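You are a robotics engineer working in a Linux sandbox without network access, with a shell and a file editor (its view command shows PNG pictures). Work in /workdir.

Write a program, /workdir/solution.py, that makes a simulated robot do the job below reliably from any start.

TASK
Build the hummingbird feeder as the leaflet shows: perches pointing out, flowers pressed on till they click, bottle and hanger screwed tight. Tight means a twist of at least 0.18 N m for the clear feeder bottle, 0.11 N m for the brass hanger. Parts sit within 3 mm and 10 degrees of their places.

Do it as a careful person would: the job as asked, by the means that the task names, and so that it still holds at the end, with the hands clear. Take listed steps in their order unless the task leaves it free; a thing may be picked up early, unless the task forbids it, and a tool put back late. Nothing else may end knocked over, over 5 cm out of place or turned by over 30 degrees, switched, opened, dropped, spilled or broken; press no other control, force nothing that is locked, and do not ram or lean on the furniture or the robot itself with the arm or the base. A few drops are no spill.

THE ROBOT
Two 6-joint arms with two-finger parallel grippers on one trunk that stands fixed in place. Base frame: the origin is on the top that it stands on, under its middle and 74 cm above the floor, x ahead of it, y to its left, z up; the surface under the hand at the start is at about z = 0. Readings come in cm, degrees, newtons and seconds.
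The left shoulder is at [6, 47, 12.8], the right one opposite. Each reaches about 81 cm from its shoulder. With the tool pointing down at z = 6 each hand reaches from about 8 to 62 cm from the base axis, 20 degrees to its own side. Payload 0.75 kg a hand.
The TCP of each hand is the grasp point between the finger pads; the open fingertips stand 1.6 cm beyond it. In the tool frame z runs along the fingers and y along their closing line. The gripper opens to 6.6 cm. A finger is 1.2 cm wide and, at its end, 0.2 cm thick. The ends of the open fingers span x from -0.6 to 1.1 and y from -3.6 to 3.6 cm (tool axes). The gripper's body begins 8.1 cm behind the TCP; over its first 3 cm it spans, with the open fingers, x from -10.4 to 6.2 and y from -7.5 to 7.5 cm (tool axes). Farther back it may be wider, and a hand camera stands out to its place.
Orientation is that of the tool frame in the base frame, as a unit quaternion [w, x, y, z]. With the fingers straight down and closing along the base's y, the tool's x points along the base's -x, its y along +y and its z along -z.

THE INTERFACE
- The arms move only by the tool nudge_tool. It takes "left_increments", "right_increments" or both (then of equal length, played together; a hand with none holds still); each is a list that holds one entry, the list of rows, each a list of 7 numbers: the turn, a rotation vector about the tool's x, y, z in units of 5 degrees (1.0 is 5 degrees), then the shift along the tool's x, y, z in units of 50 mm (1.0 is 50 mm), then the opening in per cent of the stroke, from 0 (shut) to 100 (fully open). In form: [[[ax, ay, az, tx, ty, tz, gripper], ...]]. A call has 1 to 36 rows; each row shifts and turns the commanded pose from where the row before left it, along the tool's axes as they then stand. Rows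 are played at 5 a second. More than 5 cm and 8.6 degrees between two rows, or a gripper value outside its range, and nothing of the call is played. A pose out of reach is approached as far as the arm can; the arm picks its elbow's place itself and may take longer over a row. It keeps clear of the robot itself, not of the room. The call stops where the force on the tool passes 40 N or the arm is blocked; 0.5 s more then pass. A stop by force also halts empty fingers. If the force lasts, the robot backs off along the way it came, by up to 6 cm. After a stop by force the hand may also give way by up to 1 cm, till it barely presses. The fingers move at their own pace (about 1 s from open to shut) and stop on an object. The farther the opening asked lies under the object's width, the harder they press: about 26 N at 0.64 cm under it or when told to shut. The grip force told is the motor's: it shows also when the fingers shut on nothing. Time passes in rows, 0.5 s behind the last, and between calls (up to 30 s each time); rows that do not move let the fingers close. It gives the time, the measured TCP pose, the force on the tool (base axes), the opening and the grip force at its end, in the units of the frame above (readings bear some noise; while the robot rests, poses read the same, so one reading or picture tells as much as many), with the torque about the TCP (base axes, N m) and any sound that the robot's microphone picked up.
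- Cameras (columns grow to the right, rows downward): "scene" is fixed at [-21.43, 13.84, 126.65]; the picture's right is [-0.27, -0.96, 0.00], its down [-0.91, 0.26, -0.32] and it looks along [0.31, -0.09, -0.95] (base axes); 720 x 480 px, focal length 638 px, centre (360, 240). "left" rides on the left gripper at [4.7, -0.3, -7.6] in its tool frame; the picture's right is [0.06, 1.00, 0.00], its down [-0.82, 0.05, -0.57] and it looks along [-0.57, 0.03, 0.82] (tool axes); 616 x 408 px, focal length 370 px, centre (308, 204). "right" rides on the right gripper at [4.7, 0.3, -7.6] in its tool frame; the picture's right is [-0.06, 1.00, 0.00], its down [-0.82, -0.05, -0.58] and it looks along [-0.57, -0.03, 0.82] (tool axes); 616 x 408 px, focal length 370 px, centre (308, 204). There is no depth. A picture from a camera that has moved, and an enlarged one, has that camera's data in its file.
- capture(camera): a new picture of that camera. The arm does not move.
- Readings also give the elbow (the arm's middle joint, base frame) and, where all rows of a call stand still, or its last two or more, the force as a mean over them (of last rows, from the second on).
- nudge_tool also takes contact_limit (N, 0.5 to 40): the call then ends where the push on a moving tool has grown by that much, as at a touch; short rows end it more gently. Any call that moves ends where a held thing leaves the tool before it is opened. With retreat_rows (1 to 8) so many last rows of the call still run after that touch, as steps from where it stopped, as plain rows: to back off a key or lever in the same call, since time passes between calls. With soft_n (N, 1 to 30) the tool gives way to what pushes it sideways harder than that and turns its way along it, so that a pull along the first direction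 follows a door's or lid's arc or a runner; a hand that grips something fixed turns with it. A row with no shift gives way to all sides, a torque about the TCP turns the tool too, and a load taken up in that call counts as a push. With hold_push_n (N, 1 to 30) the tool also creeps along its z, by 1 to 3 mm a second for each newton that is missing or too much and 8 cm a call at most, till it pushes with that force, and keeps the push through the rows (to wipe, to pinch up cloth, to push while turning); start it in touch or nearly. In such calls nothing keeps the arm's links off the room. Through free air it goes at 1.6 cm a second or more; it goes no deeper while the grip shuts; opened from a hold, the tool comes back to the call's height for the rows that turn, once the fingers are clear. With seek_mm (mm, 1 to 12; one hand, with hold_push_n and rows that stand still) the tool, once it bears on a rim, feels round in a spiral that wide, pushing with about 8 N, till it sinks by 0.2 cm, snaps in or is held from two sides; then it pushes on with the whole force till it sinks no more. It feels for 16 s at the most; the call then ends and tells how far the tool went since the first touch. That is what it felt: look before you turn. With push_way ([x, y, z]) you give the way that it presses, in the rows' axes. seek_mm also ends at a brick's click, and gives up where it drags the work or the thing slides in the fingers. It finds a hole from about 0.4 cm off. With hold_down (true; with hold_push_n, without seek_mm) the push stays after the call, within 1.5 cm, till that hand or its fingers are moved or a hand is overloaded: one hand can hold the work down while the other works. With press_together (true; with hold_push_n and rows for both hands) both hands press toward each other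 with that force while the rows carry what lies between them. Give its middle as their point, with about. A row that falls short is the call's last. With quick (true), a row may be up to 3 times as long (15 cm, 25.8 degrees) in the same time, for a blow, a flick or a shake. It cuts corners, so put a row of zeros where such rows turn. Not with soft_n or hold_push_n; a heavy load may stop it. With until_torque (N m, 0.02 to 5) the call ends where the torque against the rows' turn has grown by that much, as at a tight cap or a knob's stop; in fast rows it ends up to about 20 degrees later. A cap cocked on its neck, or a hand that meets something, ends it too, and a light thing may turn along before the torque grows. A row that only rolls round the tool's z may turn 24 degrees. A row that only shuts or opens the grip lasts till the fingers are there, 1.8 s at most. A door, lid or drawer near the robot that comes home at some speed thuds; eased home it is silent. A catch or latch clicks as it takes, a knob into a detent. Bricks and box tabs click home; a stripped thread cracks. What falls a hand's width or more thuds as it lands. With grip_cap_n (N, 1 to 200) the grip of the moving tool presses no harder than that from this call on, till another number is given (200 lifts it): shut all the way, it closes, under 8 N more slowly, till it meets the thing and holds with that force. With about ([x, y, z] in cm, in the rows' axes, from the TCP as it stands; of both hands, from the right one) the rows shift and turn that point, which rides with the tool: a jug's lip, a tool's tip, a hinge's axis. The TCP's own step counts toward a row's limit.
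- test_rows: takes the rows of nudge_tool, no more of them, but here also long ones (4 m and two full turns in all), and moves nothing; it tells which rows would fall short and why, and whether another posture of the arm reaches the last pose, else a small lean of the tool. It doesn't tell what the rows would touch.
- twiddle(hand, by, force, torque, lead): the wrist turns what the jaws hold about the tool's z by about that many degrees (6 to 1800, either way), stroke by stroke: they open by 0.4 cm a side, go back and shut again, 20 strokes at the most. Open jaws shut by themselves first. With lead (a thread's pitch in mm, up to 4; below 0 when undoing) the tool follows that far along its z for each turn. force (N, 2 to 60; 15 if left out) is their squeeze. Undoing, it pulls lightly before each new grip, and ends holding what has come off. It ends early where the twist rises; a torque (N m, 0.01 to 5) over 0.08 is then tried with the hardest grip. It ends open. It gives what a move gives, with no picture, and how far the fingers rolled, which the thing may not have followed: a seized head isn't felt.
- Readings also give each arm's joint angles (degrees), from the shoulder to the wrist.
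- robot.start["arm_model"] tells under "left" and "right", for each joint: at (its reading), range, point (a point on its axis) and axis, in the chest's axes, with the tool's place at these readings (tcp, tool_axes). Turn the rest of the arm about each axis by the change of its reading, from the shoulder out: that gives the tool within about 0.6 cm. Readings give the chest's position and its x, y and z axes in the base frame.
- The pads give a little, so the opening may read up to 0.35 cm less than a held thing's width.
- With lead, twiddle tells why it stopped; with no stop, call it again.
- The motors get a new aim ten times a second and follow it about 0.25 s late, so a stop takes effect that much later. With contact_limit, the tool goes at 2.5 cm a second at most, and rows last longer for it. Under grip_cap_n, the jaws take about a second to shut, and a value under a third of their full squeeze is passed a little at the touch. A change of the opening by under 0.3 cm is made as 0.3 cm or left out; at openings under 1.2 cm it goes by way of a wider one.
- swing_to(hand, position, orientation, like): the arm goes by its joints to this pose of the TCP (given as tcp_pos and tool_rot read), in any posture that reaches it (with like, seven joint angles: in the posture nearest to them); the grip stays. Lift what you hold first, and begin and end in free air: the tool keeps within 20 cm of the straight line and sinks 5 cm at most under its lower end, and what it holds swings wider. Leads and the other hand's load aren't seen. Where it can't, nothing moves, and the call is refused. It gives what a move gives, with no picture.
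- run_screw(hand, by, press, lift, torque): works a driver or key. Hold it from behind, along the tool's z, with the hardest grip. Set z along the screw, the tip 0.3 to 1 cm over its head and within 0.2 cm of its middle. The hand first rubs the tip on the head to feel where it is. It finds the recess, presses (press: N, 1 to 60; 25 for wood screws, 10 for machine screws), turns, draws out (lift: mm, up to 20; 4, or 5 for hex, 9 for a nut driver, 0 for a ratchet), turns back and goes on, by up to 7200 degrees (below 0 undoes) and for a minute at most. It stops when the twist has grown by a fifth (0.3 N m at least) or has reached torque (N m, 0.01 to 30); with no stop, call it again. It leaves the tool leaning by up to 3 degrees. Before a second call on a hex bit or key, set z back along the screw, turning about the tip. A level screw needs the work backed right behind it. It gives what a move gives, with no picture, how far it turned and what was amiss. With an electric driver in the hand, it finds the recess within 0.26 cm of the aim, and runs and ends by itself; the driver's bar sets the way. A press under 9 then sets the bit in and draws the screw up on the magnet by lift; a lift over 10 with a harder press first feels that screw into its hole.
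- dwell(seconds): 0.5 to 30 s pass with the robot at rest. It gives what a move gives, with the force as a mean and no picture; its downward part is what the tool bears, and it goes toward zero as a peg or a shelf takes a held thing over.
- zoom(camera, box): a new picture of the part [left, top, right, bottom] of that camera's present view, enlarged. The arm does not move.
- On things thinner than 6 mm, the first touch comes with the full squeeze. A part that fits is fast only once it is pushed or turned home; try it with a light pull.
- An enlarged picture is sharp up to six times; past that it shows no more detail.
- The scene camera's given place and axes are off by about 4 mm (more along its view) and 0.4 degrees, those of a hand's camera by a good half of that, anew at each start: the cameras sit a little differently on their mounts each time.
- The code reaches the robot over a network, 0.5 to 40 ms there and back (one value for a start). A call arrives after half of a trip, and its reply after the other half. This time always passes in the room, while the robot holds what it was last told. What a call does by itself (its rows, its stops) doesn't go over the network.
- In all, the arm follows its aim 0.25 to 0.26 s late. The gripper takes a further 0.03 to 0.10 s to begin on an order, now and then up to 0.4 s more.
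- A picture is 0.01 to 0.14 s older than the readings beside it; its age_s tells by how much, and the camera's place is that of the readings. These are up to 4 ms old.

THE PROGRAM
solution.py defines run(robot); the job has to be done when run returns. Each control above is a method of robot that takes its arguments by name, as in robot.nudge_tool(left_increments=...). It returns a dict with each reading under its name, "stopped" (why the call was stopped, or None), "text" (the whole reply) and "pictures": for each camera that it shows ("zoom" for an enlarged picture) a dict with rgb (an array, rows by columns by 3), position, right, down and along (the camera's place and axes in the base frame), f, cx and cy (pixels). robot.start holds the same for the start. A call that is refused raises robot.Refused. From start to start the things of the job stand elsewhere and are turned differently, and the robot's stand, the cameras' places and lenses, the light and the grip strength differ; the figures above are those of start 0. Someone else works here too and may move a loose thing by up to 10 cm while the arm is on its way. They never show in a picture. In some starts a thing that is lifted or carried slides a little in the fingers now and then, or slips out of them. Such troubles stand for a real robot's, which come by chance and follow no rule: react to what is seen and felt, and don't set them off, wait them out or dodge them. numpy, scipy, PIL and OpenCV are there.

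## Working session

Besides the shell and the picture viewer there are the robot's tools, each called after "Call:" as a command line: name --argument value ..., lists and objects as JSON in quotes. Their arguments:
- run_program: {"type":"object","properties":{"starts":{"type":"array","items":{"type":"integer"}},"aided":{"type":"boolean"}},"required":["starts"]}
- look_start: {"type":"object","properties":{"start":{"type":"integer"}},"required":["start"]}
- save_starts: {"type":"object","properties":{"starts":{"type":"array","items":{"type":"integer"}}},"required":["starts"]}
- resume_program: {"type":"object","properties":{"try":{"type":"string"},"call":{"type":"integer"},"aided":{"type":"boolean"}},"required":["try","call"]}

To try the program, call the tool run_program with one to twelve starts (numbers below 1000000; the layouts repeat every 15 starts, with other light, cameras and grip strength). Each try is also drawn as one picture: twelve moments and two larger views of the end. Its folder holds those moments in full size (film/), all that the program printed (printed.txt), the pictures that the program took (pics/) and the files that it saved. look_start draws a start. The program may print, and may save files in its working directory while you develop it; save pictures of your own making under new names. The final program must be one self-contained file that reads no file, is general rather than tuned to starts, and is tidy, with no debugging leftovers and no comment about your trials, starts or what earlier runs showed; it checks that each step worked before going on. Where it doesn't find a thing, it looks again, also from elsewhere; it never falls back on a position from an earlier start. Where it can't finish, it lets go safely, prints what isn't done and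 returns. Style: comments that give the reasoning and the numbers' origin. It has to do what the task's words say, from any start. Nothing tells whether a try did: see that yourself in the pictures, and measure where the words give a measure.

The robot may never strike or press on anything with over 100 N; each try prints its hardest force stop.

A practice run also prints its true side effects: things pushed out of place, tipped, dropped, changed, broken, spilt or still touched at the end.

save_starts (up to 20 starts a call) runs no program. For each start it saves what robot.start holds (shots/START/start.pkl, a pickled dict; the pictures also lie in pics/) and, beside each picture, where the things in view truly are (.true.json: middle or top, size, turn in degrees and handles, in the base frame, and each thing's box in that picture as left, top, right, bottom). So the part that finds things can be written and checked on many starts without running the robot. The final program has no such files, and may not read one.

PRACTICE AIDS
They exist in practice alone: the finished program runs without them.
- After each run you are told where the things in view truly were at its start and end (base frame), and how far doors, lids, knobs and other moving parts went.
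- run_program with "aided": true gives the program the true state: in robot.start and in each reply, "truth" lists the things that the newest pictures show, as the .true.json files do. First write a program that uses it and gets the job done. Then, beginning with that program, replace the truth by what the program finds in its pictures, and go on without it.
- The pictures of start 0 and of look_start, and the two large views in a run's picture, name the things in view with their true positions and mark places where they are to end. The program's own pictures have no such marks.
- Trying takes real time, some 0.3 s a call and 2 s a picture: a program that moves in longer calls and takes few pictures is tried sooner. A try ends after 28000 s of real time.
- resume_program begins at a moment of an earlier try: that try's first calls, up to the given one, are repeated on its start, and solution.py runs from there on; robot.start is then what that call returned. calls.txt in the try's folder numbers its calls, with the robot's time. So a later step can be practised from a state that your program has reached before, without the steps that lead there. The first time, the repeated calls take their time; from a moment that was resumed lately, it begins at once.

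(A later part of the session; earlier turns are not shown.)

```bash
cd /workdir && wc -l src/*.py && cat dev/mk.sh && cat src/h_hands.py
```

```text
    88 src/a_geom.py
   263 src/b_vision.py
   107 src/c_parts.py
   225 src/d_arm.py
    25 src/e_calib.py
   160 src/f_room.py
   193 src/g_find.py
   472 src/h_hands.py
   349 src/i_job.py
  1882 total
#!/bin/sh
# dev build (with tracing): dev/mk.sh [extra.py]; final build: dev/mk.sh final
cd /workdir
if [ "$1" = final ]; then cat src/[a-z]_*.py > solution.py; else cat src/[a-z]_*.py "$@" dev/trace.py > solution.py; fi
python3 -c "import solution"


# ----------------------------------------------------------------------------
# Getting about, getting to know the table, and taking and leaving things.
# ----------------------------------------------------------------------------

Grip = namedtuple("Grip", "on_part on_pad opening width release pitches")

# Where the pads close, on the part and as (x, z) in the tool; the opening before the
# grip, in it and after it; and the hand's pitches (degrees), the best first.
# What is screwed in lies on the tool's axis, so that the last joint alone turns it.
# The rubber ring is taken by its wall, so that it stays round.
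GRIPS = dict(base=Grip((0, 0, 3.2), (0.3, 1.0), 4.0, 2.11, 3.6, (0,)),
             perch=Grip((0, 0, 1.2), (0.3, 1.14), 3.6, 1.52, 2.8, (10, 20, 0, -10, 30, -20)),
             flower=Grip((0.27, 0, 1.45), (0.1, 0.75), 4.4, 2.45, 3.8, (0, 10, -10, 20, 30)),
             gasket=Grip((0, 1.53, 0.2), (0.33, 1.28), 1.6, 0.65, 1.3, (0, 10, -10)),
             bottle=Grip((0, 0, 10), (0, 0.42), STROKE, 5.45, STROKE, (0,)),
             cup=Grip((0, 0, 1.5), (0.2, 0.82), STROKE, 5.15, STROKE, (0, 10, -10, 20)),
             hanger=Grip((0, 0, 0.9), (0, 1.17), 4.0, 2.25, 3.2, (0,)))
FEEDER_R = 11.1  # to the ends of the perches' bars


def grip_pose(kind, pitch, yaw=0.0):
    """The tool's pose in a part's axes."""
    point, (pad_x, pad_z) = GRIPS[kind][:2]
    return upright(0, 0, 0, yaw) @ hand_pose(point, 0, pitch * DEG) @ pose((-pad_x, 0, -pad_z))


def any_grips(kind, frame):
    """Grips with level jaws for a part that lies any way up, each with how ill it fits; the best first.

    Near the mast or a turret the hand has to lean far out, even if the jaws then meet the part askew.
    """
    (point, (pad_x, pad_z)), grips = GRIPS[kind][:2], []
    square = dict(perch=90, flower=36).get(kind, 0.1) * DEG  # every so far round, the jaws lie flat on it
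    pitches = np.array([0, 15, -15, 30, 38, 46, 54, -30, -38, -46, -54]) * DEG
    for yaw, pitch in product(np.arange(0, 360, 6) * DEG, pitches):
        grip = inv(frame) @ hand_pose((0, 0, 0), yaw_of(frame) + yaw, pitch)
        turn, askew = np.arctan2(-grip[0, 1], grip[1, 1]), np.arcsin(abs(grip[2, 1]))
        grip[:3, 3] = rot(turn * EZ) @ point - grip[:3, :3] @ (pad_x, 0, pad_z)
        slant = np.arccos(-np.clip(grip[2, 2], -1, 1))
        grips.append(((slant + 1.25 * abs(wrap(turn, square)) + 3 * askew) / (10 * DEG), grip))
    return sorted(grips, key=lambda option: option[0])


def sinking(kind, tool):
    """By how much a hand at a part has to rise for its fingertips to stay off the table."""
    return 0.06 - apply(tool, hand_points(GRIPS[kind].opening)[:, :3])[:, 2].min()


def standing(kind, grip):
    """The pose, over the origin, in which a part held so is as upright as the hand's body allows."""
    for angle in sorted(range(-180, 180, 2), key=abs):
        frame = pose(axes=rot(angle * DEG * grip[:3, 1]))
        frame[2, 3] = max(-lowest(kind, frame), sinking(kind, frame @ grip))
        tool = frame @ grip
        if -tool[2, 2] > np.cos(56 * DEG) and apply(tool, BODY)[:, 2].min() > 1:
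            return frame
    raise Trouble(f"the {kind} can't be stood up")


def turns_of(kind, frame):
    """The poses in which a part looks the same; twelve for a round one."""
    period = LOOKS[kind].period or 30 * DEG
    return [frame @ upright(0, 0, 0, k * period) for k in range(round(2 * np.pi / period))]


class Worker:
    def __init__(self, robot):
        self.arms, self.room, self.busy = [Arm(robot, side) for side in ("left", "right")], Room(), None
        self.tried, self.mishaps = None, []  # the last (arm, pose) gone to, and those where trouble followed
        self.examined = []  # the points looked at closely since a part went missing

    def nearest(self, point):
        return min(self.arms, key=lambda arm: norm(point - arm.shoulder))

    def move(self, arm, *stops, **options):
        if not arm.go(*stops, **options):
            raise Trouble(f"the {arm.side} arm was stopped: {arm.reply['stopped'] or 'out of reach'}")

    def travel(self, arm, goal):
        """Takes a hand to a pose by a free way. One arm works at a time; the other is parked."""
        if self.busy not in (None, arm):
            self.park(self.busy)
        self.busy, self.tried, stops = arm, (arm, goal), self.room.route(arm, goal)
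        if stops is None:
            raise Trouble(f"there is no free way for the {arm.side} arm")
        self.move(arm, *stops)

    def park(self, arm):
        self.travel(arm, hand_pose((30, 47 * arm.sign, 30), 0))
        self.busy = None

    def effort(self, arm, tool, points, posts, limit=56, rise=2):
        """How awkward a pose is (inf: not to be had): stretched, cramped, or with the wrist wound up.

        The hand comes along its fingers; to set a thing down, it needs room to rise as well.
        """
        reach = norm((tool[:3, 3] - arm.length * tool[:3, 2] - arm.shoulder)[:2])
        way = (tool, raised(tool, rise), backed(tool, 3), backed(tool, 5))
        if reach > limit or any(self.room.clearance(arm, one, points, posts) < 0 for one in way):
            return np.inf
        body = self.room.clearance(arm, tool, points[:len(BODY)], posts)
        failed = sum(one is arm and norm((other - tool)[:2, 3]) < 3 and norm(offset(other, tool)[3:]) < 8 * DEG
                     for one, other in self.mishaps)
        return (0.3 * max(0, reach - 44) + max(0, 2 - body) + (arm.inverse(tool)[5] / np.pi) ** 2
                + (0, 1.5, 5, np.inf)[min(failed, 3)])

    def view_of(self, point, distance, arm=None, yaws=np.arange(12) * 30 * DEG, pitch=15, roll=0):
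        """A picture from this far, with the point in its upper half, which the fingers leave free."""
        options, posts = [], self.room.posts()
        for one in [arm] if arm else [one for one in self.arms if one.load] or self.arms:
            one.opening = one.opening if one.load else STROKE
            points = hand_points(max(one.opening, one.width), one.load)
            sight = np.array([-0.3, 0.42, 0.86] if one.load else [-0.33, 0, 0.94])  # past the load, if any
            for yaw, farther in product(yaws, (0, 5, 10)):
                tool = hand_pose((0, 0, 0), yaw, pitch * DEG) @ pose(axes=rot((roll * DEG, 0, 0)))
                tool[:3, 3] = point - apply(tool, one.mount[:3, 3] + (distance + farther) * sight)
                if self.room.clearance(one, tool, points, posts) > 1:
                    turn = abs(one.inverse(tool)[5] - one.joints[5])
                    effort = self.effort(one, tool, points, posts) + turn + farther / 2 + 2 * (one is not self.busy)
                    options.append((effort, one, tool))
        for effort, one, tool in sorted(options, key=lambda option: option[0])[:3]:
            if effort < np.inf and self.room.route(one, tool):
                self.travel(one, tool)
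                return one.look()
        return None

    def overview(self, aside=0):
        """Pictures of the whole table, with the fingertips above the leaflet's top at 26.5 cm."""
        self.busy = None
        for arm in self.arms:
            arm.opening = STROKE
            self.move(arm, raised(arm.hand, max(0, 29 - arm.hand[2, 3])), hand_pose((30, 47 * arm.sign, 30), 0))
        views = []
        for arm in self.arms:
            for x, y, yaw, pitch in ((30, 32, -100, 10), (24, 18, -160, 10), (12, 16, -60, 15),
                                     (26, 14, -15, 5), (32, 20, 50, 10), (16, 8, 95, 15)):
                tool = hand_pose((x + aside, y * arm.sign, 29.5), (yaw - 3 * aside) * arm.sign * DEG, pitch * DEG)
                self.move(arm, tool, pace=4.2)
                views.append(arm.look())
            self.move(arm, hand_pose((30, 47 * arm.sign, 30), 0), pace=4.2)
            balance([view for view in views if view.arm is arm])
        return views

    def get_bearings(self, aside=0):
        """Calibrates both arms on the base, first from high up, then from near; finds all things."""
        room, views, sightings = self.room, self.overview(aside), []

        def note(view, spread):
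            fits = [locate(view, "base", frame, spread, turns=3, reaches=(16, 12, 8, 5, 3, 2.5, 2.5))
                    for frame in candidates([view], "base")[:2] if shown(view, "base", frame) > 0.6]
            for fit in sorted(fits, key=lambda fit: -fit.quality)[:1]:
                if fit.quality > 0.5:
                    room.base = room.base or Thing("base", flat(fit.place))
                    same = min(turns_of("base", fit.place), key=lambda frame: norm(offset(frame, room.base.frame)[3:]))
                    sightings.append((view.arm, view.joints, locate(view, "base", same, spread, reaches=(3, 2.5))))

        room.base = None
        for view in views:
            note(view, (2, 2, 2, 5, 5, 8))  # the hands truly lie up to 6 degrees off their readings
        if len(sightings) < 2:
            raise Trouble("the feeder's base is not to be seen")
        room.base.frame = calibrate(sightings, room.base.frame)[0]
        room.leaflet = find_leaflet(views)
        self.take_stock(views)
        for arm in self.arms:
            bearing = np.arctan2(*(room.base.frame[:3, 3] - arm.shoulder)[1::-1])
            for turn, pitch, roll in ((130, 5, -8), (65, 20, 8), (0, -5, 0), (-65, 20, -8), (-130, 5, 8)):
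                view = self.view_of(room.base.frame[:3, 3], 21, arm, [bearing + arm.sign * turn * DEG], pitch, roll)
                if view:
                    views.append(view)
                    note(view, (1, 1, 1, 2, 2, 8))
        room.base.frame, misfits = calibrate(sightings, room.base.frame)
        # Six numbers that each miss by one deviation make a misfit of 2.4.
        if any(sum(misfit < 4 for misfit, seen in zip(misfits, sightings) if seen[0] is arm) < 4 for arm in self.arms):
            raise Trouble("the pictures of the base do not agree")
        room.leaflet = find_leaflet(views)
        self.take_stock(views)

    def take_stock(self, views, kinds=PARTS):
        """Puts what the views show in the place of the loose parts that they ought to show."""
        room = self.room
        for kind in kinds:
            built = [room.base.frame @ thing.frame for thing in room.built if thing.kind == kind]
            seen = [frame for frame in find(views, kind) if norm(frame[:2, 3] - room.base.frame[:2, 3]) > 6.5
                    and all(norm(frame[:2, 3] - other[:2, 3]) > 2 for other in built)]
            unseen = [thing.frame for thing in room.loose if thing.kind == kind and not thing.astray
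                      and all(shown(view, kind, thing.frame) < 0.9 for view in views)
                      and all(norm(thing.frame[:2, 3] - frame[:2, 3]) > 2 for frame in seen)]
            room.loose = [thing for thing in room.loose if thing.kind != kind]
            room.loose += [Thing(kind, frame) for frame in (seen + unseen)[:LOOKS[kind].count - len(built)]]
            for frame in seen:
                fit = confirm(views, "rest", flat(frame), [(kind, frame)]) if frame[2, 3] else None
                room.rest = Thing("rest", flat(fit.place)) if fit else room.rest

    def views_of(self, point, distance, pitch):
        """Pictures of a point from as many of three sides as the arms can get to."""
        sides = np.arange(12).reshape(3, 4)[:, :3] * 30 * DEG
        return [view for yaws in sides for view in [self.view_of(point, distance, yaws=yaws, pitch=pitch)] if view]

    def examine(self, kind, point, thing=None):
        """Finds out from near how a part lies at about this point; thing is the part, if it was seen standing."""
        room, views = self.room, self.views_of(point, 17 + POSTS[kind][:, 3].max(), -10)
        others = room.around(point, thing)
        hub, *_ = *blobs(views, kind, others, np.arange(max(0.4, point[2] - 3), point[2] + 4, 0.4), point, 3.5), point
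        frame = find_anyhow(views, kind, hub, others) if views else None
        if frame is None or any(name == kind and norm((other - frame)[:3, 3]) < 1 for name, other in others):
            return
        room.loose = [other for other in room.loose if other is not thing]
        # A gasket that hangs on the neck's chamfer leans by up to 30 degrees, and can be pushed down.
        play, lean = (0.4, 32) if kind == "gasket" else (0.2, 6)
        for seat in room.free_seats(kind):
            miss = offset(room.base.frame @ seat, frame)
            if (norm(miss[:2]) < play and abs(miss[2]) < 2 and tilt_of(frame) < lean * DEG
                    and (kind != "perch" or abs(miss[5]) < 10 * DEG)):
                return room.built.append(Thing(kind, seat))
        foot = RIDGE_Z * (kind == "gasket" and frame[2, 3] > 1)
        stands = tilt_of(frame) < 8 * DEG and abs(frame[2, 3] - foot) < 0.8
        astray = not stands or norm((frame - room.base.frame)[:2, 3]) < FEEDER_R
        room.loose.append(Thing(kind, flat(frame, foot) if stands else frame, astray))

    def search(self, kind, near):
        """Looks for a missing part round where it was last, then all over the table, then on its seats."""
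        room, known = self.room, [thing.frame[:3, 3] for thing in self.room.loose if not thing.astray]
        seats = [(room.base.frame @ seat)[:3, 3] + EZ for seat in room.free_seats(kind)]
        for everywhere in (False, True):
            if everywhere and self.busy:
                self.park(self.busy)
            aside = len(self.mishaps) % 3 * 3  # each time from other places
            views = self.overview(aside) if everywhere else self.views_of(near * (1, 1, 0), 34, 15)
            self.take_stock(views, [kind])
            for thing in list(room.loose):  # upside down it may look much the same
                if thing.kind == kind and all(norm(thing.frame[:3, 3] - point) > 1 for point in known):
                    self.examine(kind, thing.frame[:3, 3] + EZ, thing)
            leaflet = [] if room.leaflet is None else [("leaflet", room.leaflet)]
            points = blobs(views, kind, room.placed() + leaflet, [1, 2, 3.5, *(seat[2] for seat in seats[:1])],
                           *((20 * EX, 42) if everywhere else (near, 16)))
            points.sort(key=lambda point: sum(norm((point - old)[:2]) < 2 for old in self.examined))  # new ones first
            for point in points[:3] + sorted(seats, key=lambda seat: norm(seat - near)) * everywhere:
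                if room.count(kind) < LOOKS[kind].count:
                    self.examine(kind, point)
                    self.examined.append(point)
            if room.count(kind) == LOOKS[kind].count:
                return self.examined.clear()

    def see_base(self, view):
        """Finds the base anew in a picture, near where it was. False if it isn't there.

        The bottle hides much of it; from then on, all that is fixed to it counts too.
        Screwing may spin it, but by then it looks the same every fifth of a turn.
        """
        room, frame = self.room, flat(self.room.base.frame)
        screwed = any(thing.kind == "bottle" for thing in room.built)
        fixed = [thing for thing in room.built
                 if screwed and thing.fast and thing.kind in ("perch", "flower", "bottle")]
        shape = MODEL["base"] + [solid.moved(thing.frame) for thing in fixed for solid in MODEL[thing.kind]]
        # Half hidden, it shows little more than 0.45 of its edges; where it isn't, 0.2 at most.
        for wide, needed in ((False, 0.55), (True, None), (False, 0.42)):
            spread, reaches = (0.8, (24, 16, 10, 6, 3)) if wide else (0.2, (8, 5, 3, 2.5))
            fit = locate(view, "base", frame, (spread, spread, 0.08, 0.2, 0.2, 5 if screwed else 7 * spread),
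                         [(thing.kind, frame @ thing.frame) for thing in room.built if thing not in fixed],
                         6 if screwed else 1, reaches, shape)
            if wide:
                frame = flat(fit.place)
            elif fit.quality > needed:
                room.base.frame = fit.place
                return True
        return False

    def refind_base(self):
        room = self.room
        for yaws in (np.arange(12) * 30 * DEG, np.arange(6) * 30 * DEG, np.arange(6, 12) * 30 * DEG):
            view, last = self.view_of(room.base.frame[:3, 3], 32, yaws=yaws), room.base.frame
            for frame in [last, *candidates([view], "base")[:2]] if view else ():
                room.base.frame = min(turns_of("base", frame), key=lambda other: norm(offset(other, last)[3:]))
                if self.see_base(view):
                    return
            room.base.frame = last
        raise Trouble("the base is not to be found")

    def take(self, arm, thing, grip):
        """Picks up a loose part with the tool at this pose in the part's axes."""
        kind, room = thing.kind, self.room
        arm.opening = GRIPS[kind].opening
        self.travel(arm, backed(thing.frame @ grip, 5))
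        if thing.astray:
            spread, others = (0.3, 0.3, 0.3, 3, 3, 3), room.around(thing.frame[:3, 3], thing)
        else:
            spread, others = (0.6, 0.6, 0.08, 0.2, 0.2, 6 if LOOKS[kind].period else 0.01), ()
        fit = locate(arm.look(), kind, thing.frame, spread, others, reaches=(24, 16, 10, 6, 3, 2.5))
        if fit.quality < (0.4 if thing.astray else 0.55):
            room.loose.remove(thing)
            raise Trouble(f"the {kind} is no longer where it was")
        thing.frame = fit.place if thing.astray else flat(fit.place, fit.place[2, 3])
        goal = thing.frame @ grip
        goal = raised(goal, max(0, sinking(kind, goal)))
        self.move(arm, backed(goal, 2.4))
        # The gasket is only 0.4 cm high: a light push makes sure that the fingers are down beside it.
        if not (arm.approach(backed(goal, 0.7), 0.1, 2, backed) and arm.lean(3 * (kind == "gasket"), goal, pace=0.4)):
            raise Trouble(f"the hand met something on its way to the {kind}")
        room.loose.remove(thing)
        self.close(arm, kind, thing.frame, grip)
        self.move(arm, backed(arm.goal, 3), pace=1.5)

    def close(self, arm, kind, frame, grip):
        """Shuts the fingers on a part at this pose. The jaws centre it and square it."""
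        arm.taken = inv(grip)
        arm.taken[[0, 2], 3] = (inv(arm.hand) @ frame)[[0, 2], 3]
        arm.load = Thing(kind, arm.taken)
        arm.grip(0)
        arm.first_width = arm.width
        if not self.holds(arm, anyhow=True):
            raise Trouble(f"the fingers missed the {kind}")

    def holds(self, arm, anyhow=False):
        """Whether the fingers stand as wide as their load is; the pads give by up to 0.35 cm.

        A part that slips out falls faster than they shut. If they catch it by a thin end, it
        stands on something already, and is best let go.
        """
        if arm.load is None or arm.opening > 0 or arm.width < max(0.25, arm.first_width / 2):
            return False
        return anyhow or abs(arm.width - GRIPS[arm.load.kind].width) < 0.35

    def see_load(self, arm, view):
        """Finds how the held part sits in the fingers, and whether it has slid there."""
        kind, eye = arm.load.kind, view.camera @ inv(arm.mount)
        turn, view.load = 1.5 if LOOKS[kind].period else 0.01, []
        fit = locate(view, kind, eye @ arm.taken, (0.1, 0.04, 0.07, 0.7, 1.2, turn), reaches=(10, 6, 3, 2.5))
        slid = locate(view, kind, eye @ arm.taken, (0.4, 0.1, 0.3, 2, 6, turn), reaches=(24, 16, 10, 6, 3, 2.5))
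        # A shift along the line of sight hardly shows, so it takes better proof than others.
        if slid.quality > fit.quality + 0.05 + 0.35 * abs(norm(slid.frame[:3, 3]) - norm(fit.frame[:3, 3])):
            fit, arm.taken = slid, inv(eye) @ slid.place
        if fit.quality < 0.2 or not self.holds(arm):
            raise Trouble(f"the {kind} is not seen in the fingers")
        arm.load.frame, view.load = inv(eye) @ fit.place, [(MODEL[kind], fit.frame)]
        return fit.place

    def release(self, arm):
        arm.grip(GRIPS[arm.load.kind].release if arm.load else arm.opening)
        if arm.width < arm.opening - 0.15:  # the fingers' backs bear on something, which they would lift
            arm.grip(arm.width - 0.3)
        arm.load = None

    def let_go(self, arm):
        """Opens the fingers without a load on them, and lifts them clear. Returns the part's pose."""
        frame = arm.hand @ arm.load.frame
        arm.relax()
        self.release(arm)
        self.move(arm, backed(arm.hand, 5), pace=2)
        return frame

    def put_down(self, arm, spot):
        """Stands the held part on a spot. One that can't be turned that far at once is left to tip over there."""
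        kind = arm.load.kind
        with suppress(Trouble):
            self.see_load(arm, arm.look())
        if not self.holds(arm, anyhow=True):
            raise Trouble(f"the {kind} has left the fingers")
        grip = inv(arm.load.frame)
        goal = spot @ standing(kind, grip) @ grip
        self.travel(arm, backed(goal, 3))
        self.move(arm, raised(goal, 0.3), pace=1)
        arm.lean(2, goal)
        frame = self.let_go(arm)
        fit = locate(arm.look(), kind, flat(frame), (0.4, 0.4, 0.08, 0.2, 0.2, 6), reaches=(24, 16, 10, 6, 3, 2.5))
        if fit.quality < 0.6 or tilt_of(frame) > 45 * DEG:
            raise Trouble(f"the {kind} does not stand yet")
        self.room.loose.append(Thing(kind, flat(fit.place)))

    def free_spot(self, kind, near, uses, without=None, lane=()):
        """The handiest place near a point for these (arm, grip), best with 2.5 cm of bare table round the part."""
        points, posts = hand_points(GRIPS[kind].opening), self.room.posts(without)
        feeder = [(*point[:2], FEEDER_R, 3) for point in (self.room.base.frame[:3, 3], *lane)]
        spots = block(np.arange(0, 41, 2), np.arange(-40, 41, 2), [0.5])
        spare = self.room.gaps(spots, np.vstack([posts, feeder])) - radius_of(kind)
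        costs = 0.25 * norm((spots - near)[:, :2]) + 6 * np.maximum(0, 2.5 - spare)
        least, best = np.inf, None
        for k, yaw in product([k for k in np.argsort(costs) if spare[k] > 0.5], np.arange(8) * 45 * DEG):
            frame, cost = upright(*spots[k, :2], 0, yaw), costs[k]
            for arm, grip in uses:
                cost += self.effort(arm, frame @ grip, points, posts) if cost < least else 0
            if cost < least:
                least, best = cost, frame
        if best is None:
            raise Trouble(f"there is no room to put the {kind} down")
        return best

    def lay_aside(self, arm):
        """Puts the held part down where it can be taken again."""
        kind, grip = arm.load.kind, inv(arm.load.frame)
        self.put_down(arm, self.free_spot(kind, arm.hand[:3, 3], [(arm, standing(kind, grip) @ grip)]))

    def shift(self, thing, user, lane=()):
        """Stands a loose part on a free spot where the arm that needs it can take it well."""
        kind, posts = thing.kind, self.room.posts(thing)
        points, least, best = hand_points(GRIPS[kind].opening), np.inf, None
        for (cost, grip), arm in product(any_grips(kind, thing.frame), self.arms):
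            cost += self.effort(arm, thing.frame @ grip, points, posts, rise=0) if cost < least else 0
            if cost < least:
                least, best = cost, (arm, grip)
        if best is None:
            raise Trouble(f"the {kind} is out of reach")
        arm, grip = best
        uses = [(arm, standing(kind, grip) @ grip), (user, grip_pose(kind, GRIPS[kind].pitches[0]))]
        spot = self.free_spot(kind, thing.frame[:3, 3], uses, thing, lane)
        self.take(arm, thing, grip)
        self.put_down(arm, spot)

    def shift_base(self, goal):
        """Lifts the base by its neck, just off the table, and sets it down at this pose."""
        room, points = self.room, hand_points(GRIPS["base"].opening)
        start = flat(room.base.frame)
        change = np.r_[goal[:2, 3] - start[:2, 3], 0, wrap(yaw_of(goal) - yaw_of(start))]
        way = [upright(*(np.r_[start[:3, 3], yaw_of(start)] + share * change)) for share in np.linspace(0, 1, 9)]
        options, posts = [], room.posts(room.base)
        posts = posts[norm(posts[:, :2] - start[:2, 3]) > FEEDER_R - 0.5]  # what is built in rides along
        for arm, yaw in product(self.arms, np.arange(24) * 15 * DEG):
            tools = [frame @ grip_pose("base", 0, yaw) for frame in way]
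            if arm.unbroken(tools):
                effort = max(self.effort(arm, tool, points, posts, 58) for tool in tools) + (arm is not self.busy)
                options.append((effort, arm, grip_pose("base", 0, yaw)))
        effort, arm, grip = min(options, key=lambda option: option[0])
        if effort == np.inf:
            raise Trouble("the base can't be taken by its neck")
        arm.opening = GRIPS["base"].opening
        self.travel(arm, raised(start @ grip, 5))
        if not self.see_base(arm.look()):
            raise Trouble("the base is no longer where it was")
        start = flat(room.base.frame)
        self.move(arm, raised(start @ grip, 2.2))
        arm.approach(start @ grip, 0.15, 2)
        try:
            self.close(arm, "base", start, grip)
            self.move(arm, *(raised(frame @ grip, 0.6) for frame in (start, *way[1:])), pace=2)
            self.move(arm, raised(goal @ grip, 0.05), pace=0.5)
        finally:
            room.base.frame = flat(self.let_go(arm))
        if not self.see_base(arm.look()):
            self.refind_base()

    def make_room(self, arm):
        """Brings the base within easy reach of an arm, with room all round for the perches."""
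        room, here = self.room, flat(self.room.base.frame)
        fixed = np.vstack([FIXED, *([(*room.rest.frame[:2, 3], 4.3, 2)] if room.rest else [])])
        loose = [thing for thing in room.loose if thing.kind != "gasket"]

        def lane(spot):
            return np.linspace(here[:3, 3], spot, 6) + EZ / 2

        def spare(spot, posts):
            """The room to spare at the end; on the way there may be as little as there is now."""
            gaps = room.gaps(lane(spot), posts) - FEEDER_R
            return min(gaps[-1], gaps.min() if gaps.min() < gaps[0] - 0.1 else np.inf)

        def in_way(spot):
            return [thing for thing, posts in zip(loose, own) if spare(spot, posts) < 0.4 * (thing.kind == "bottle")]

        def cost(spot):
            """In the same coin as effort(). Past 50 cm from the shoulder the arm is too weak for screwing."""
            reach, way = norm((spot - arm.shoulder)[:2]), norm(spot - here[:3, 3])
            return (0.5 * max(0, reach - 46) + 3 * max(0, reach - 50.5) + max(0, 1.5 - spare(spot, fixed))
                    + sum(6 if thing.kind == "bottle" else 3 for thing in in_way(spot)) + 0.1 * way + (way > 0))

        own = [posts_of(thing.kind, thing.frame) for thing in loose]
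        spots = here[:3, 3] + block(np.arange(-6, 7), np.arange(-14, 15), [0])
        spot = min((spot for spot in spots if spare(spot, fixed) > 0.4), default=here[:3, 3], key=cost)
        for thing in in_way(spot):
            self.shift(thing, self.nearest(thing.frame[:3, 3]), lane(spot))
        if norm(spot - here[:3, 3]) > 0:
            self.shift_base(upright(*spot, yaw_of(here)))
```

```bash
cd /workdir && cat src/i_job.py
```

```text
# ----------------------------------------------------------------------------
# The job, in the leaflet's order.
# ----------------------------------------------------------------------------

# The twist to reach (N m: the task's figure and a good quarter more), the push (N) that keeps
# the feeder from turning on the table meanwhile, and the turns that surely run the thread down.
SCREWS = dict(bottle=(0.25, 20, 3), hanger=(0.14, 15, 4))


def surely_reached(twists):
    """The greatest twist that the last readings prove: a mean, less three times its scatter (0.02 N m for one)."""
    counts = np.arange(1, len(twists) + 1)
    return (np.cumsum(twists[::-1]) / counts - 3 * 0.02 / np.sqrt(counts)).max()


class Builder(Worker):
    def __init__(self, robot):
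        super().__init__(robot)
        self.turned, self.snug = 0.0, 0  # of the present screw: its angle so far; strokes since it sat down

    def seat_efforts(self, arm, kind, grip, base):
        """For each free seat, the effort and the pose of its handiest turn."""
        points, posts, out = hand_points(GRIPS[kind].release), self.room.posts(base=base), []
        for seat in self.room.free_seats(kind):
            # With the camera over the base's middle, a picture shows the part and its seat together.
            outward = seat[:3, 3] * (1, 1, 0) / max(norm(seat[:2, 3]), 1)
            above = raised(base, 2.3 * (kind == "gasket"))  # that one is let go over the neck
            out.append(min(((self.effort(arm, above @ turned @ grip, points, posts, 52.5)
                             + 1.5 * (norm(outward) - turned[:3, 0] @ outward), turned)
                            for turned in turns_of(kind, seat)), key=lambda option: option[0]))
        return out

    def choose(self, kind):
        """The easiest arm, part, grip and seat; or None, after making the base or a part handier."""
        room, points, takes, plans = self.room, hand_points(GRIPS[kind].opening), [], []
        things = [thing for thing in room.loose if thing.kind == kind]
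        for arm, (rank, pitch) in product(self.arms, enumerate(GRIPS[kind].pitches)):
            grip = grip_pose(kind, pitch)
            ways = [(self.effort(arm, frame @ grip, points, room.posts(thing), rise=0), thing, frame)
                    for thing in things for frame in turns_of(kind, thing.frame)]
            effort, thing, frame = min(ways, key=lambda way: way[0])
            if effort < np.inf:
                takes.append((effort + 0.6 * rank, arm, grip))
                plans += [(takes[-1][0] + more + 2 * (arm is not self.busy), arm, thing, frame, grip, seat)
                          for more, seat in self.seat_efforts(arm, kind, grip, room.base.frame) if more < np.inf]
        if plans:
            _, arm, thing, thing.frame, grip, seat = min(plans, key=lambda plan: plan[0])
            return arm, thing, grip, seat
        if takes and len(SEATS[kind][0]) > 1:
            _, arm, grip = min(takes, key=lambda take: take[0])
            here, gains = flat(room.base.frame), {}
            for turn in range(-150, 151, 15):  # the turn of the base that puts most seats within easy reach
                efforts = self.seat_efforts(arm, kind, grip, here @ upright(0, 0, 0, turn * DEG))
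                gains[turn] = sum(1 / (3 + effort) for effort, _ in efforts) * (1 - abs(turn) / 900)
            if max(gains.values()) > 0:
                return self.shift_base(here @ upright(0, 0, 0, max(gains, key=gains.get) * DEG))
        return self.shift(things[0], self.nearest(room.base.frame[:3, 3]))

    def see_both(self, arm, seat):
        """One picture of the held part and the base. Returns how far (cm) the part is beside its seat."""
        view = arm.look()
        place = self.see_load(arm, view)
        if not self.see_base(view):
            raise Trouble("the base is no longer where it was")
        return norm(offset(self.room.base.frame @ seat, place)[:2])

    def enter(self, arm, seat, grip):
        """Lines the held part up by sight and starts it over its peg. Returns the hand's pose at the seat."""
        def goal(place):
            return flat(self.room.base.frame, self.room.base.frame[2, 3]) @ place @ inv(arm.load.frame)

        kind = arm.load.kind
        entry = SEATS[kind][1] - seat[2, 3]
        self.travel(arm, raised(goal(seat), entry + 2.5))
        self.see_both(arm, seat)
        entry += max(-0.2 * (kind == "gasket"), sinking(kind, inv(arm.load.frame)) - 0.2)  # fingertips above the neck
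        slide = offset(inv(grip), arm.load.frame)
        shift, tilt = (0.25, 3) if kind in SCREWS else (0.6, 12)  # a screw has to stay on the tool's axis
        if norm(slide[:2]) > shift or norm(slide[3:5]) > tilt * DEG:
            raise Trouble(f"the {kind} has slid in the fingers")
        # At the touch the arm gives way outward from its shoulder, so the aim is a little short of
        # the peg. The picture may be 0.1 cm off, so later tries aim that far round it.
        outward = rot((0, 0, -arm.joints[0] - yaw_of(self.room.base.frame)))
        for aside in ((-0.03, 0), (-0.11, 0), (-0.06, 0.11), (-0.06, -0.11), (-0.19, 0), (0.09, 0)):
            aimed = pose(outward @ (*aside, 0)) @ seat
            # The parts go on with 0.13 cm of error and no more; the arm repeats to about 0.06 cm.
            for allowed in (0.07, 0.09, 0.11, 0.13):
                if not arm.approach(raised(goal(aimed), entry + 0.25), 0.06):
                    raise Trouble(f"the {kind} met something above its seat")
                if self.see_both(arm, aimed) < allowed:
                    break
            if kind == "gasket":  # a finger is in its hole; let go, it drops on
                return None
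            home = arm.goal.copy()
            home[2, 3] = goal(aimed)[2, 3]
            # Half a centimetre on, a part that has missed bears about 10 N and lags behind.
            # One that lags less stands on the tip's slope, and slides on with a little more.
            for push in (0, 4):
                if not arm.lean(push, raised(home, entry - 0.55)) or arm.hand[2, 3] - arm.goal[2, 3] > 0.48:
                    break
                if arm.hand[2, 3] - arm.goal[2, 3] < 0.2:
                    return home
            arm.relax()
            self.move(arm, raised(arm.hand, 1.2), pace=1)
            self.see_both(arm, seat)
        raise Trouble(f"the {kind} will not go on")

    def press(self, arm):
        """Presses a flower till it clicks. It takes about 12 N, and the joints' friction up to 10 N more."""
        pushes = [10, 15, 20, 25]
        while not any(either.clicked for either in self.arms):
            if not pushes:
                raise Trouble("the flower did not click")
            arm.lean(pushes.pop(0))

    def stroke(self, arm, thing):
        """Turns a screw in by steps, as far as the wrist goes. True once it is tight.

        The push lends the feeder the friction on the table that bears the twist. Under a
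        light one it spins before the thread comes to harm, so those steps can be long.
        """
        wanted, push, turns = SCREWS[thing.kind]
        self.snug = self.snug or int(self.turned > turns * 2 * np.pi)
        if self.snug:
            angle, limit, push = 4 * DEG, wanted, min(push + 3 * (self.snug - 1), 26)
        else:
            angle, limit, push = 20 * DEG, 0.03, 6
        arm.lean(push)
        twists = [0.0]
        # The push may slide the pads down the part; after 0.7 cm they are about to lose it.
        while (len(twists) <= 20 and arm.joints[5] - angle > arm.range[0, 5] + 3 * DEG
               and arm.goal[2, 3] - arm.hand[2, 3] < 0.7):
            if not arm.roll(angle) or not self.holds(arm):
                raise Trouble(f"the {thing.kind} can't be turned")
            yaw = yaw_of(inv(self.room.base.frame) @ arm.hand @ arm.load.frame)
            thing.frame = upright(0, 0, thing.frame[2, 3], yaw)
            self.turned += angle
            twists.append(arm.twist)
            if surely_reached(twists) > limit:
                self.snug += 1
                return self.snug > 1
        # A twist that stays up means that the feeder spun; one that is gone, a false alarm.
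        self.snug = self.snug + 1 if self.snug and np.median(twists[-5:]) > 0.04 else 0
        return False

    def fetch(self, kind):
        """Brings a part and starts it over its peg. Returns the arm, or None if it only made ready."""
        room = self.room
        if not any(thing.kind == kind for thing in room.loose):
            count = room.count(kind)
            self.search(kind, room.base.frame[:3, 3])
            if room.count(kind) == count:
                raise Trouble(f"no {kind} is to be found")
            return None
        for thing in room.loose:
            if thing.astray:
                return self.shift(thing, self.nearest(room.base.frame[:3, 3]))
        plan = self.choose(kind)
        if plan is None:
            return None
        arm, thing, grip, seat = plan
        self.take(arm, thing, grip)
        self.see_load(arm, arm.look())
        self.turned, self.snug = 0.0, 0
        for either in self.arms:
            either.clicked = False
        home = self.enter(arm, seat, grip)
        if kind in ("perch", "flower", "cup"):
            self.slide_home(arm, home)
        room.built.append(Thing(kind, seat))
        return arm

    def slide_home(self, arm, home):
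        """Slides a part down its peg. A flower stops up to 0.3 cm short, on its catch."""
        for push in (4, 9, 14):
            if arm.lean(push, home, pace=0.5) and arm.hand[2, 3] - home[2, 3] < 0.4:
                return
        raise Trouble(f"the {arm.load.kind} sticks on its way down")

    def see_seated(self, view, thing):
        """Fits a built-in part. Returns its pose on the base, or None if it is not on its seat."""
        room, kind = self.room, thing.kind
        if not self.see_base(view):
            raise Trouble("the base is no longer where it was")
        others = [("base", room.base.frame), *((other.kind, room.base.frame @ other.frame) for other in room.built
                                               if other is not thing and other.kind != "gasket")]
        spread = (0.1, 0.1, 0.3, 1, 1, 10 if LOOKS[kind].period else 0.01)
        fit = locate(view, kind, room.base.frame @ thing.frame, spread, others, LOOKS[kind].fits)
        seen = inv(room.base.frame) @ fit.place
        # A part on its peg is seen within 0.12 cm of it. The hanger's thin, shiny ring shows poorly.
        good = fit.quality > (0.4 if kind == "hanger" else 0.5) and norm((seen - thing.frame)[:2, 3]) < 0.18
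        return seen if good else None

    def take_again(self, thing):
        """Grips a part anew that is on its seat but not yet home. Returns the arm."""
        room, kind = self.room, thing.kind
        opening = GRIPS[kind].opening if kind in SCREWS else GRIPS[kind].release
        points, posts, ways = hand_points(opening), room.posts(thing), []
        for arm, seat, (rank, pitch) in product(self.arms, turns_of(kind, thing.frame), enumerate(GRIPS[kind].pitches)):
            grip = grip_pose(kind, pitch)
            tool = room.base.frame @ seat @ grip
            # A screw is taken with the wrist wound back, but short of its stop, for a long stroke.
            wound = wrap(arm.inverse(tool)[5] + 20 * DEG) * (kind in SCREWS)
            effort = self.effort(arm, tool, points, posts) + rank - wound + 3 * (arm is not self.busy)
            ways.append((effort, arm, seat, grip))
        _, arm, seat, grip = min(ways, key=lambda way: way[0])
        thing.frame, arm.opening = seat, opening
        self.travel(arm, backed(room.base.frame @ seat @ grip, 5))
        seen = self.see_seated(arm.look(), thing)
        if seen is None:
            room.built.remove(thing)
            raise Trouble(f"the {kind} is not on its seat")
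        frame = room.base.frame @ upright(*seat[:2, 3], seen[2, 3], yaw_of(seen))
        self.move(arm, raised(frame @ grip, 2.2))
        arm.approach(frame @ grip, 0.1, 3)
        self.close(arm, kind, frame, grip)
        if kind not in SCREWS:
            self.slide_home(arm, room.base.frame @ seat @ grip)
        return arm

    def tamp(self, thing):
        """Pushes a cocked gasket down, fingertips astride the neck, across the way that they stood last."""
        room, arm, thing.tries = self.room, self.busy, thing.tries + 1
        if thing.tries > 3:
            room.built.remove(thing)
            raise Trouble("the gasket will not lie flat")
        arm.opening = 2.45  # the neck is 2.2 wide, the ring's hole 2.4
        points, posts, across = hand_points(arm.opening), room.posts(thing), yaw_of(arm.hand) + 80 * DEG
        tips = [hand_pose((0, 0, DECK_Z + 0.45), yaw) @ pose((-0.33, 0, -1.62)) for yaw in np.arange(24) * 15 * DEG]
        tip = min(tips, key=lambda tip: self.effort(arm, raised(room.base.frame @ tip, 2), points, posts)
                  + 3 * abs(wrap(yaw_of(room.base.frame @ tip) - across, np.pi)))
        self.travel(arm, raised(room.base.frame @ tip, 6))
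        if not self.see_base(arm.look()):
            raise Trouble("the base is no longer where it was")
        self.move(arm, raised(room.base.frame @ tip, 3.5))
        if not arm.approach(raised(room.base.frame @ tip, 2.3), 0.08, 3):
            raise Trouble("the hand met something above the gasket")
        arm.lean(3, room.base.frame @ tip)
        arm.relax()
        self.move(arm, raised(arm.hand, 6), pace=2)
        return arm

    def add(self, kind):
        """Builds in one part, or goes on with one, and checks by sight that it is down on its seat."""
        room = self.room
        if room.built and not room.built[-1].fast:
            arm = (self.tamp if kind == "gasket" else self.take_again)(room.built[-1])
        else:
            arm = self.fetch(kind)
        if arm is None:
            return
        thing = room.built[-1]
        if kind == "flower":
            self.press(arm)
        done = kind not in SCREWS or self.stroke(arm, thing)
        if arm.load:
            self.let_go(arm)
        seen = self.see_seated(arm.look(), thing)
        if seen is None and kind != "gasket":
            raise Trouble(f"the {kind} is not seen on its seat")
        if kind in SCREWS:
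            thing.frame = upright(0, 0, thing.frame[2, 3], yaw_of(seen))
        # The task allows 0.3 cm, and a picture tells the height to 0.1 or 0.2 cm. A twist or a click says more.
        allowed = 0.3 if kind in SCREWS else np.inf if kind == "flower" else 0.2
        thing.fast = done and seen is not None and seen[2, 3] - thing.frame[2, 3] < allowed

    def recover(self, counts):
        """Gets the hand clear and empty after a trouble, and looks for what has gone missing since."""
        arm, room = self.busy, self.room
        if arm is None:
            return
        seated = bool(room.built) and not room.built[-1].fast
        arm.relax()
        if self.holds(arm, anyhow=True) and not seated:
            arm.go(raised(arm.hand, 3), pace=1.5)
            with suppress(Trouble):
                self.refind_base()
            self.lay_aside(arm)
        near = arm.hand[:3, 3]
        self.release(arm)
        arm.go(backed(arm.hand, 5), pace=2)
        self.refind_base()
        for kind in PARTS:
            if room.count(kind) < counts[kind]:
                self.search(kind, near)

    def missing(self, kind):
        return len(SEATS[kind][0]) - sum(thing.kind == kind and thing.fast for thing in self.room.built)

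    def prepare(self, kinds):
        """Makes room for the arm on whose side these parts lie."""
        places = [thing.frame[:3, 3] for thing in self.room.loose if thing.kind in kinds]
        self.make_room(self.nearest(np.mean(places or [self.room.base.frame[:3, 3]], axis=0)))

    def attempt(self, action, *arguments):
        """Runs a step. After a trouble it clears up and returns False."""
        counts = {kind: self.room.count(kind) for kind in PARTS}
        for again in range(4):
            try:
                self.tried = None
                action(*arguments)
                return not again
            except Trouble as trouble:
                print(f"Trouble: {trouble}.")
                self.mishaps += [self.tried] if self.tried else []
                action, arguments = self.recover, (counts,)
        raise Trouble("the hand can't get clear")

    def build(self):
        try:
            self.get_bearings()
        except Trouble as trouble:
            print(f"Trouble: {trouble}.")
            self.get_bearings(aside=5)
        for kind in SEATS:
            # The base is placed for the arm nearest to the ten small parts, and later for that nearest the rest.
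            for _ in range(3 if kind in ("perch", "gasket") else 0):
                if self.attempt(self.prepare, PARTS[:2] if kind == "perch" else PARTS[2:]):
                    break
            troubles = 0
            for _ in range(30):
                if self.missing(kind) and troubles < 12:
                    troubles += not self.attempt(self.add, kind)
            if self.missing(kind):
                raise Trouble(f"the {kind} could not be built in")

    def withdraw(self):
        """Sets down what the hand still holds, straight below it, and parks the arm."""
        arm = self.busy
        if arm is None:
            return
        if self.holds(arm, anyhow=True):
            arm.go(raised(arm.hand, -(arm.hand @ arm.load.frame)[2, 3]), pace=0.4, contact_limit=20)
        if arm.load:
            self.let_go(arm)
        self.park(arm)


def run(robot):
    builder = Builder(robot)
    for stage in (builder.build, builder.withdraw):
        try:
            stage()
        except Exception as trouble:  # whatever it was, the hand must not stay in the work
            print(f"Stopped: {trouble!r}")
    left = [f"{builder.missing(kind)} x {kind}" for kind in SEATS if builder.missing(kind)]
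    print(f"Not built in: {', '.join(left)}." if left else "The feeder is built.")
```

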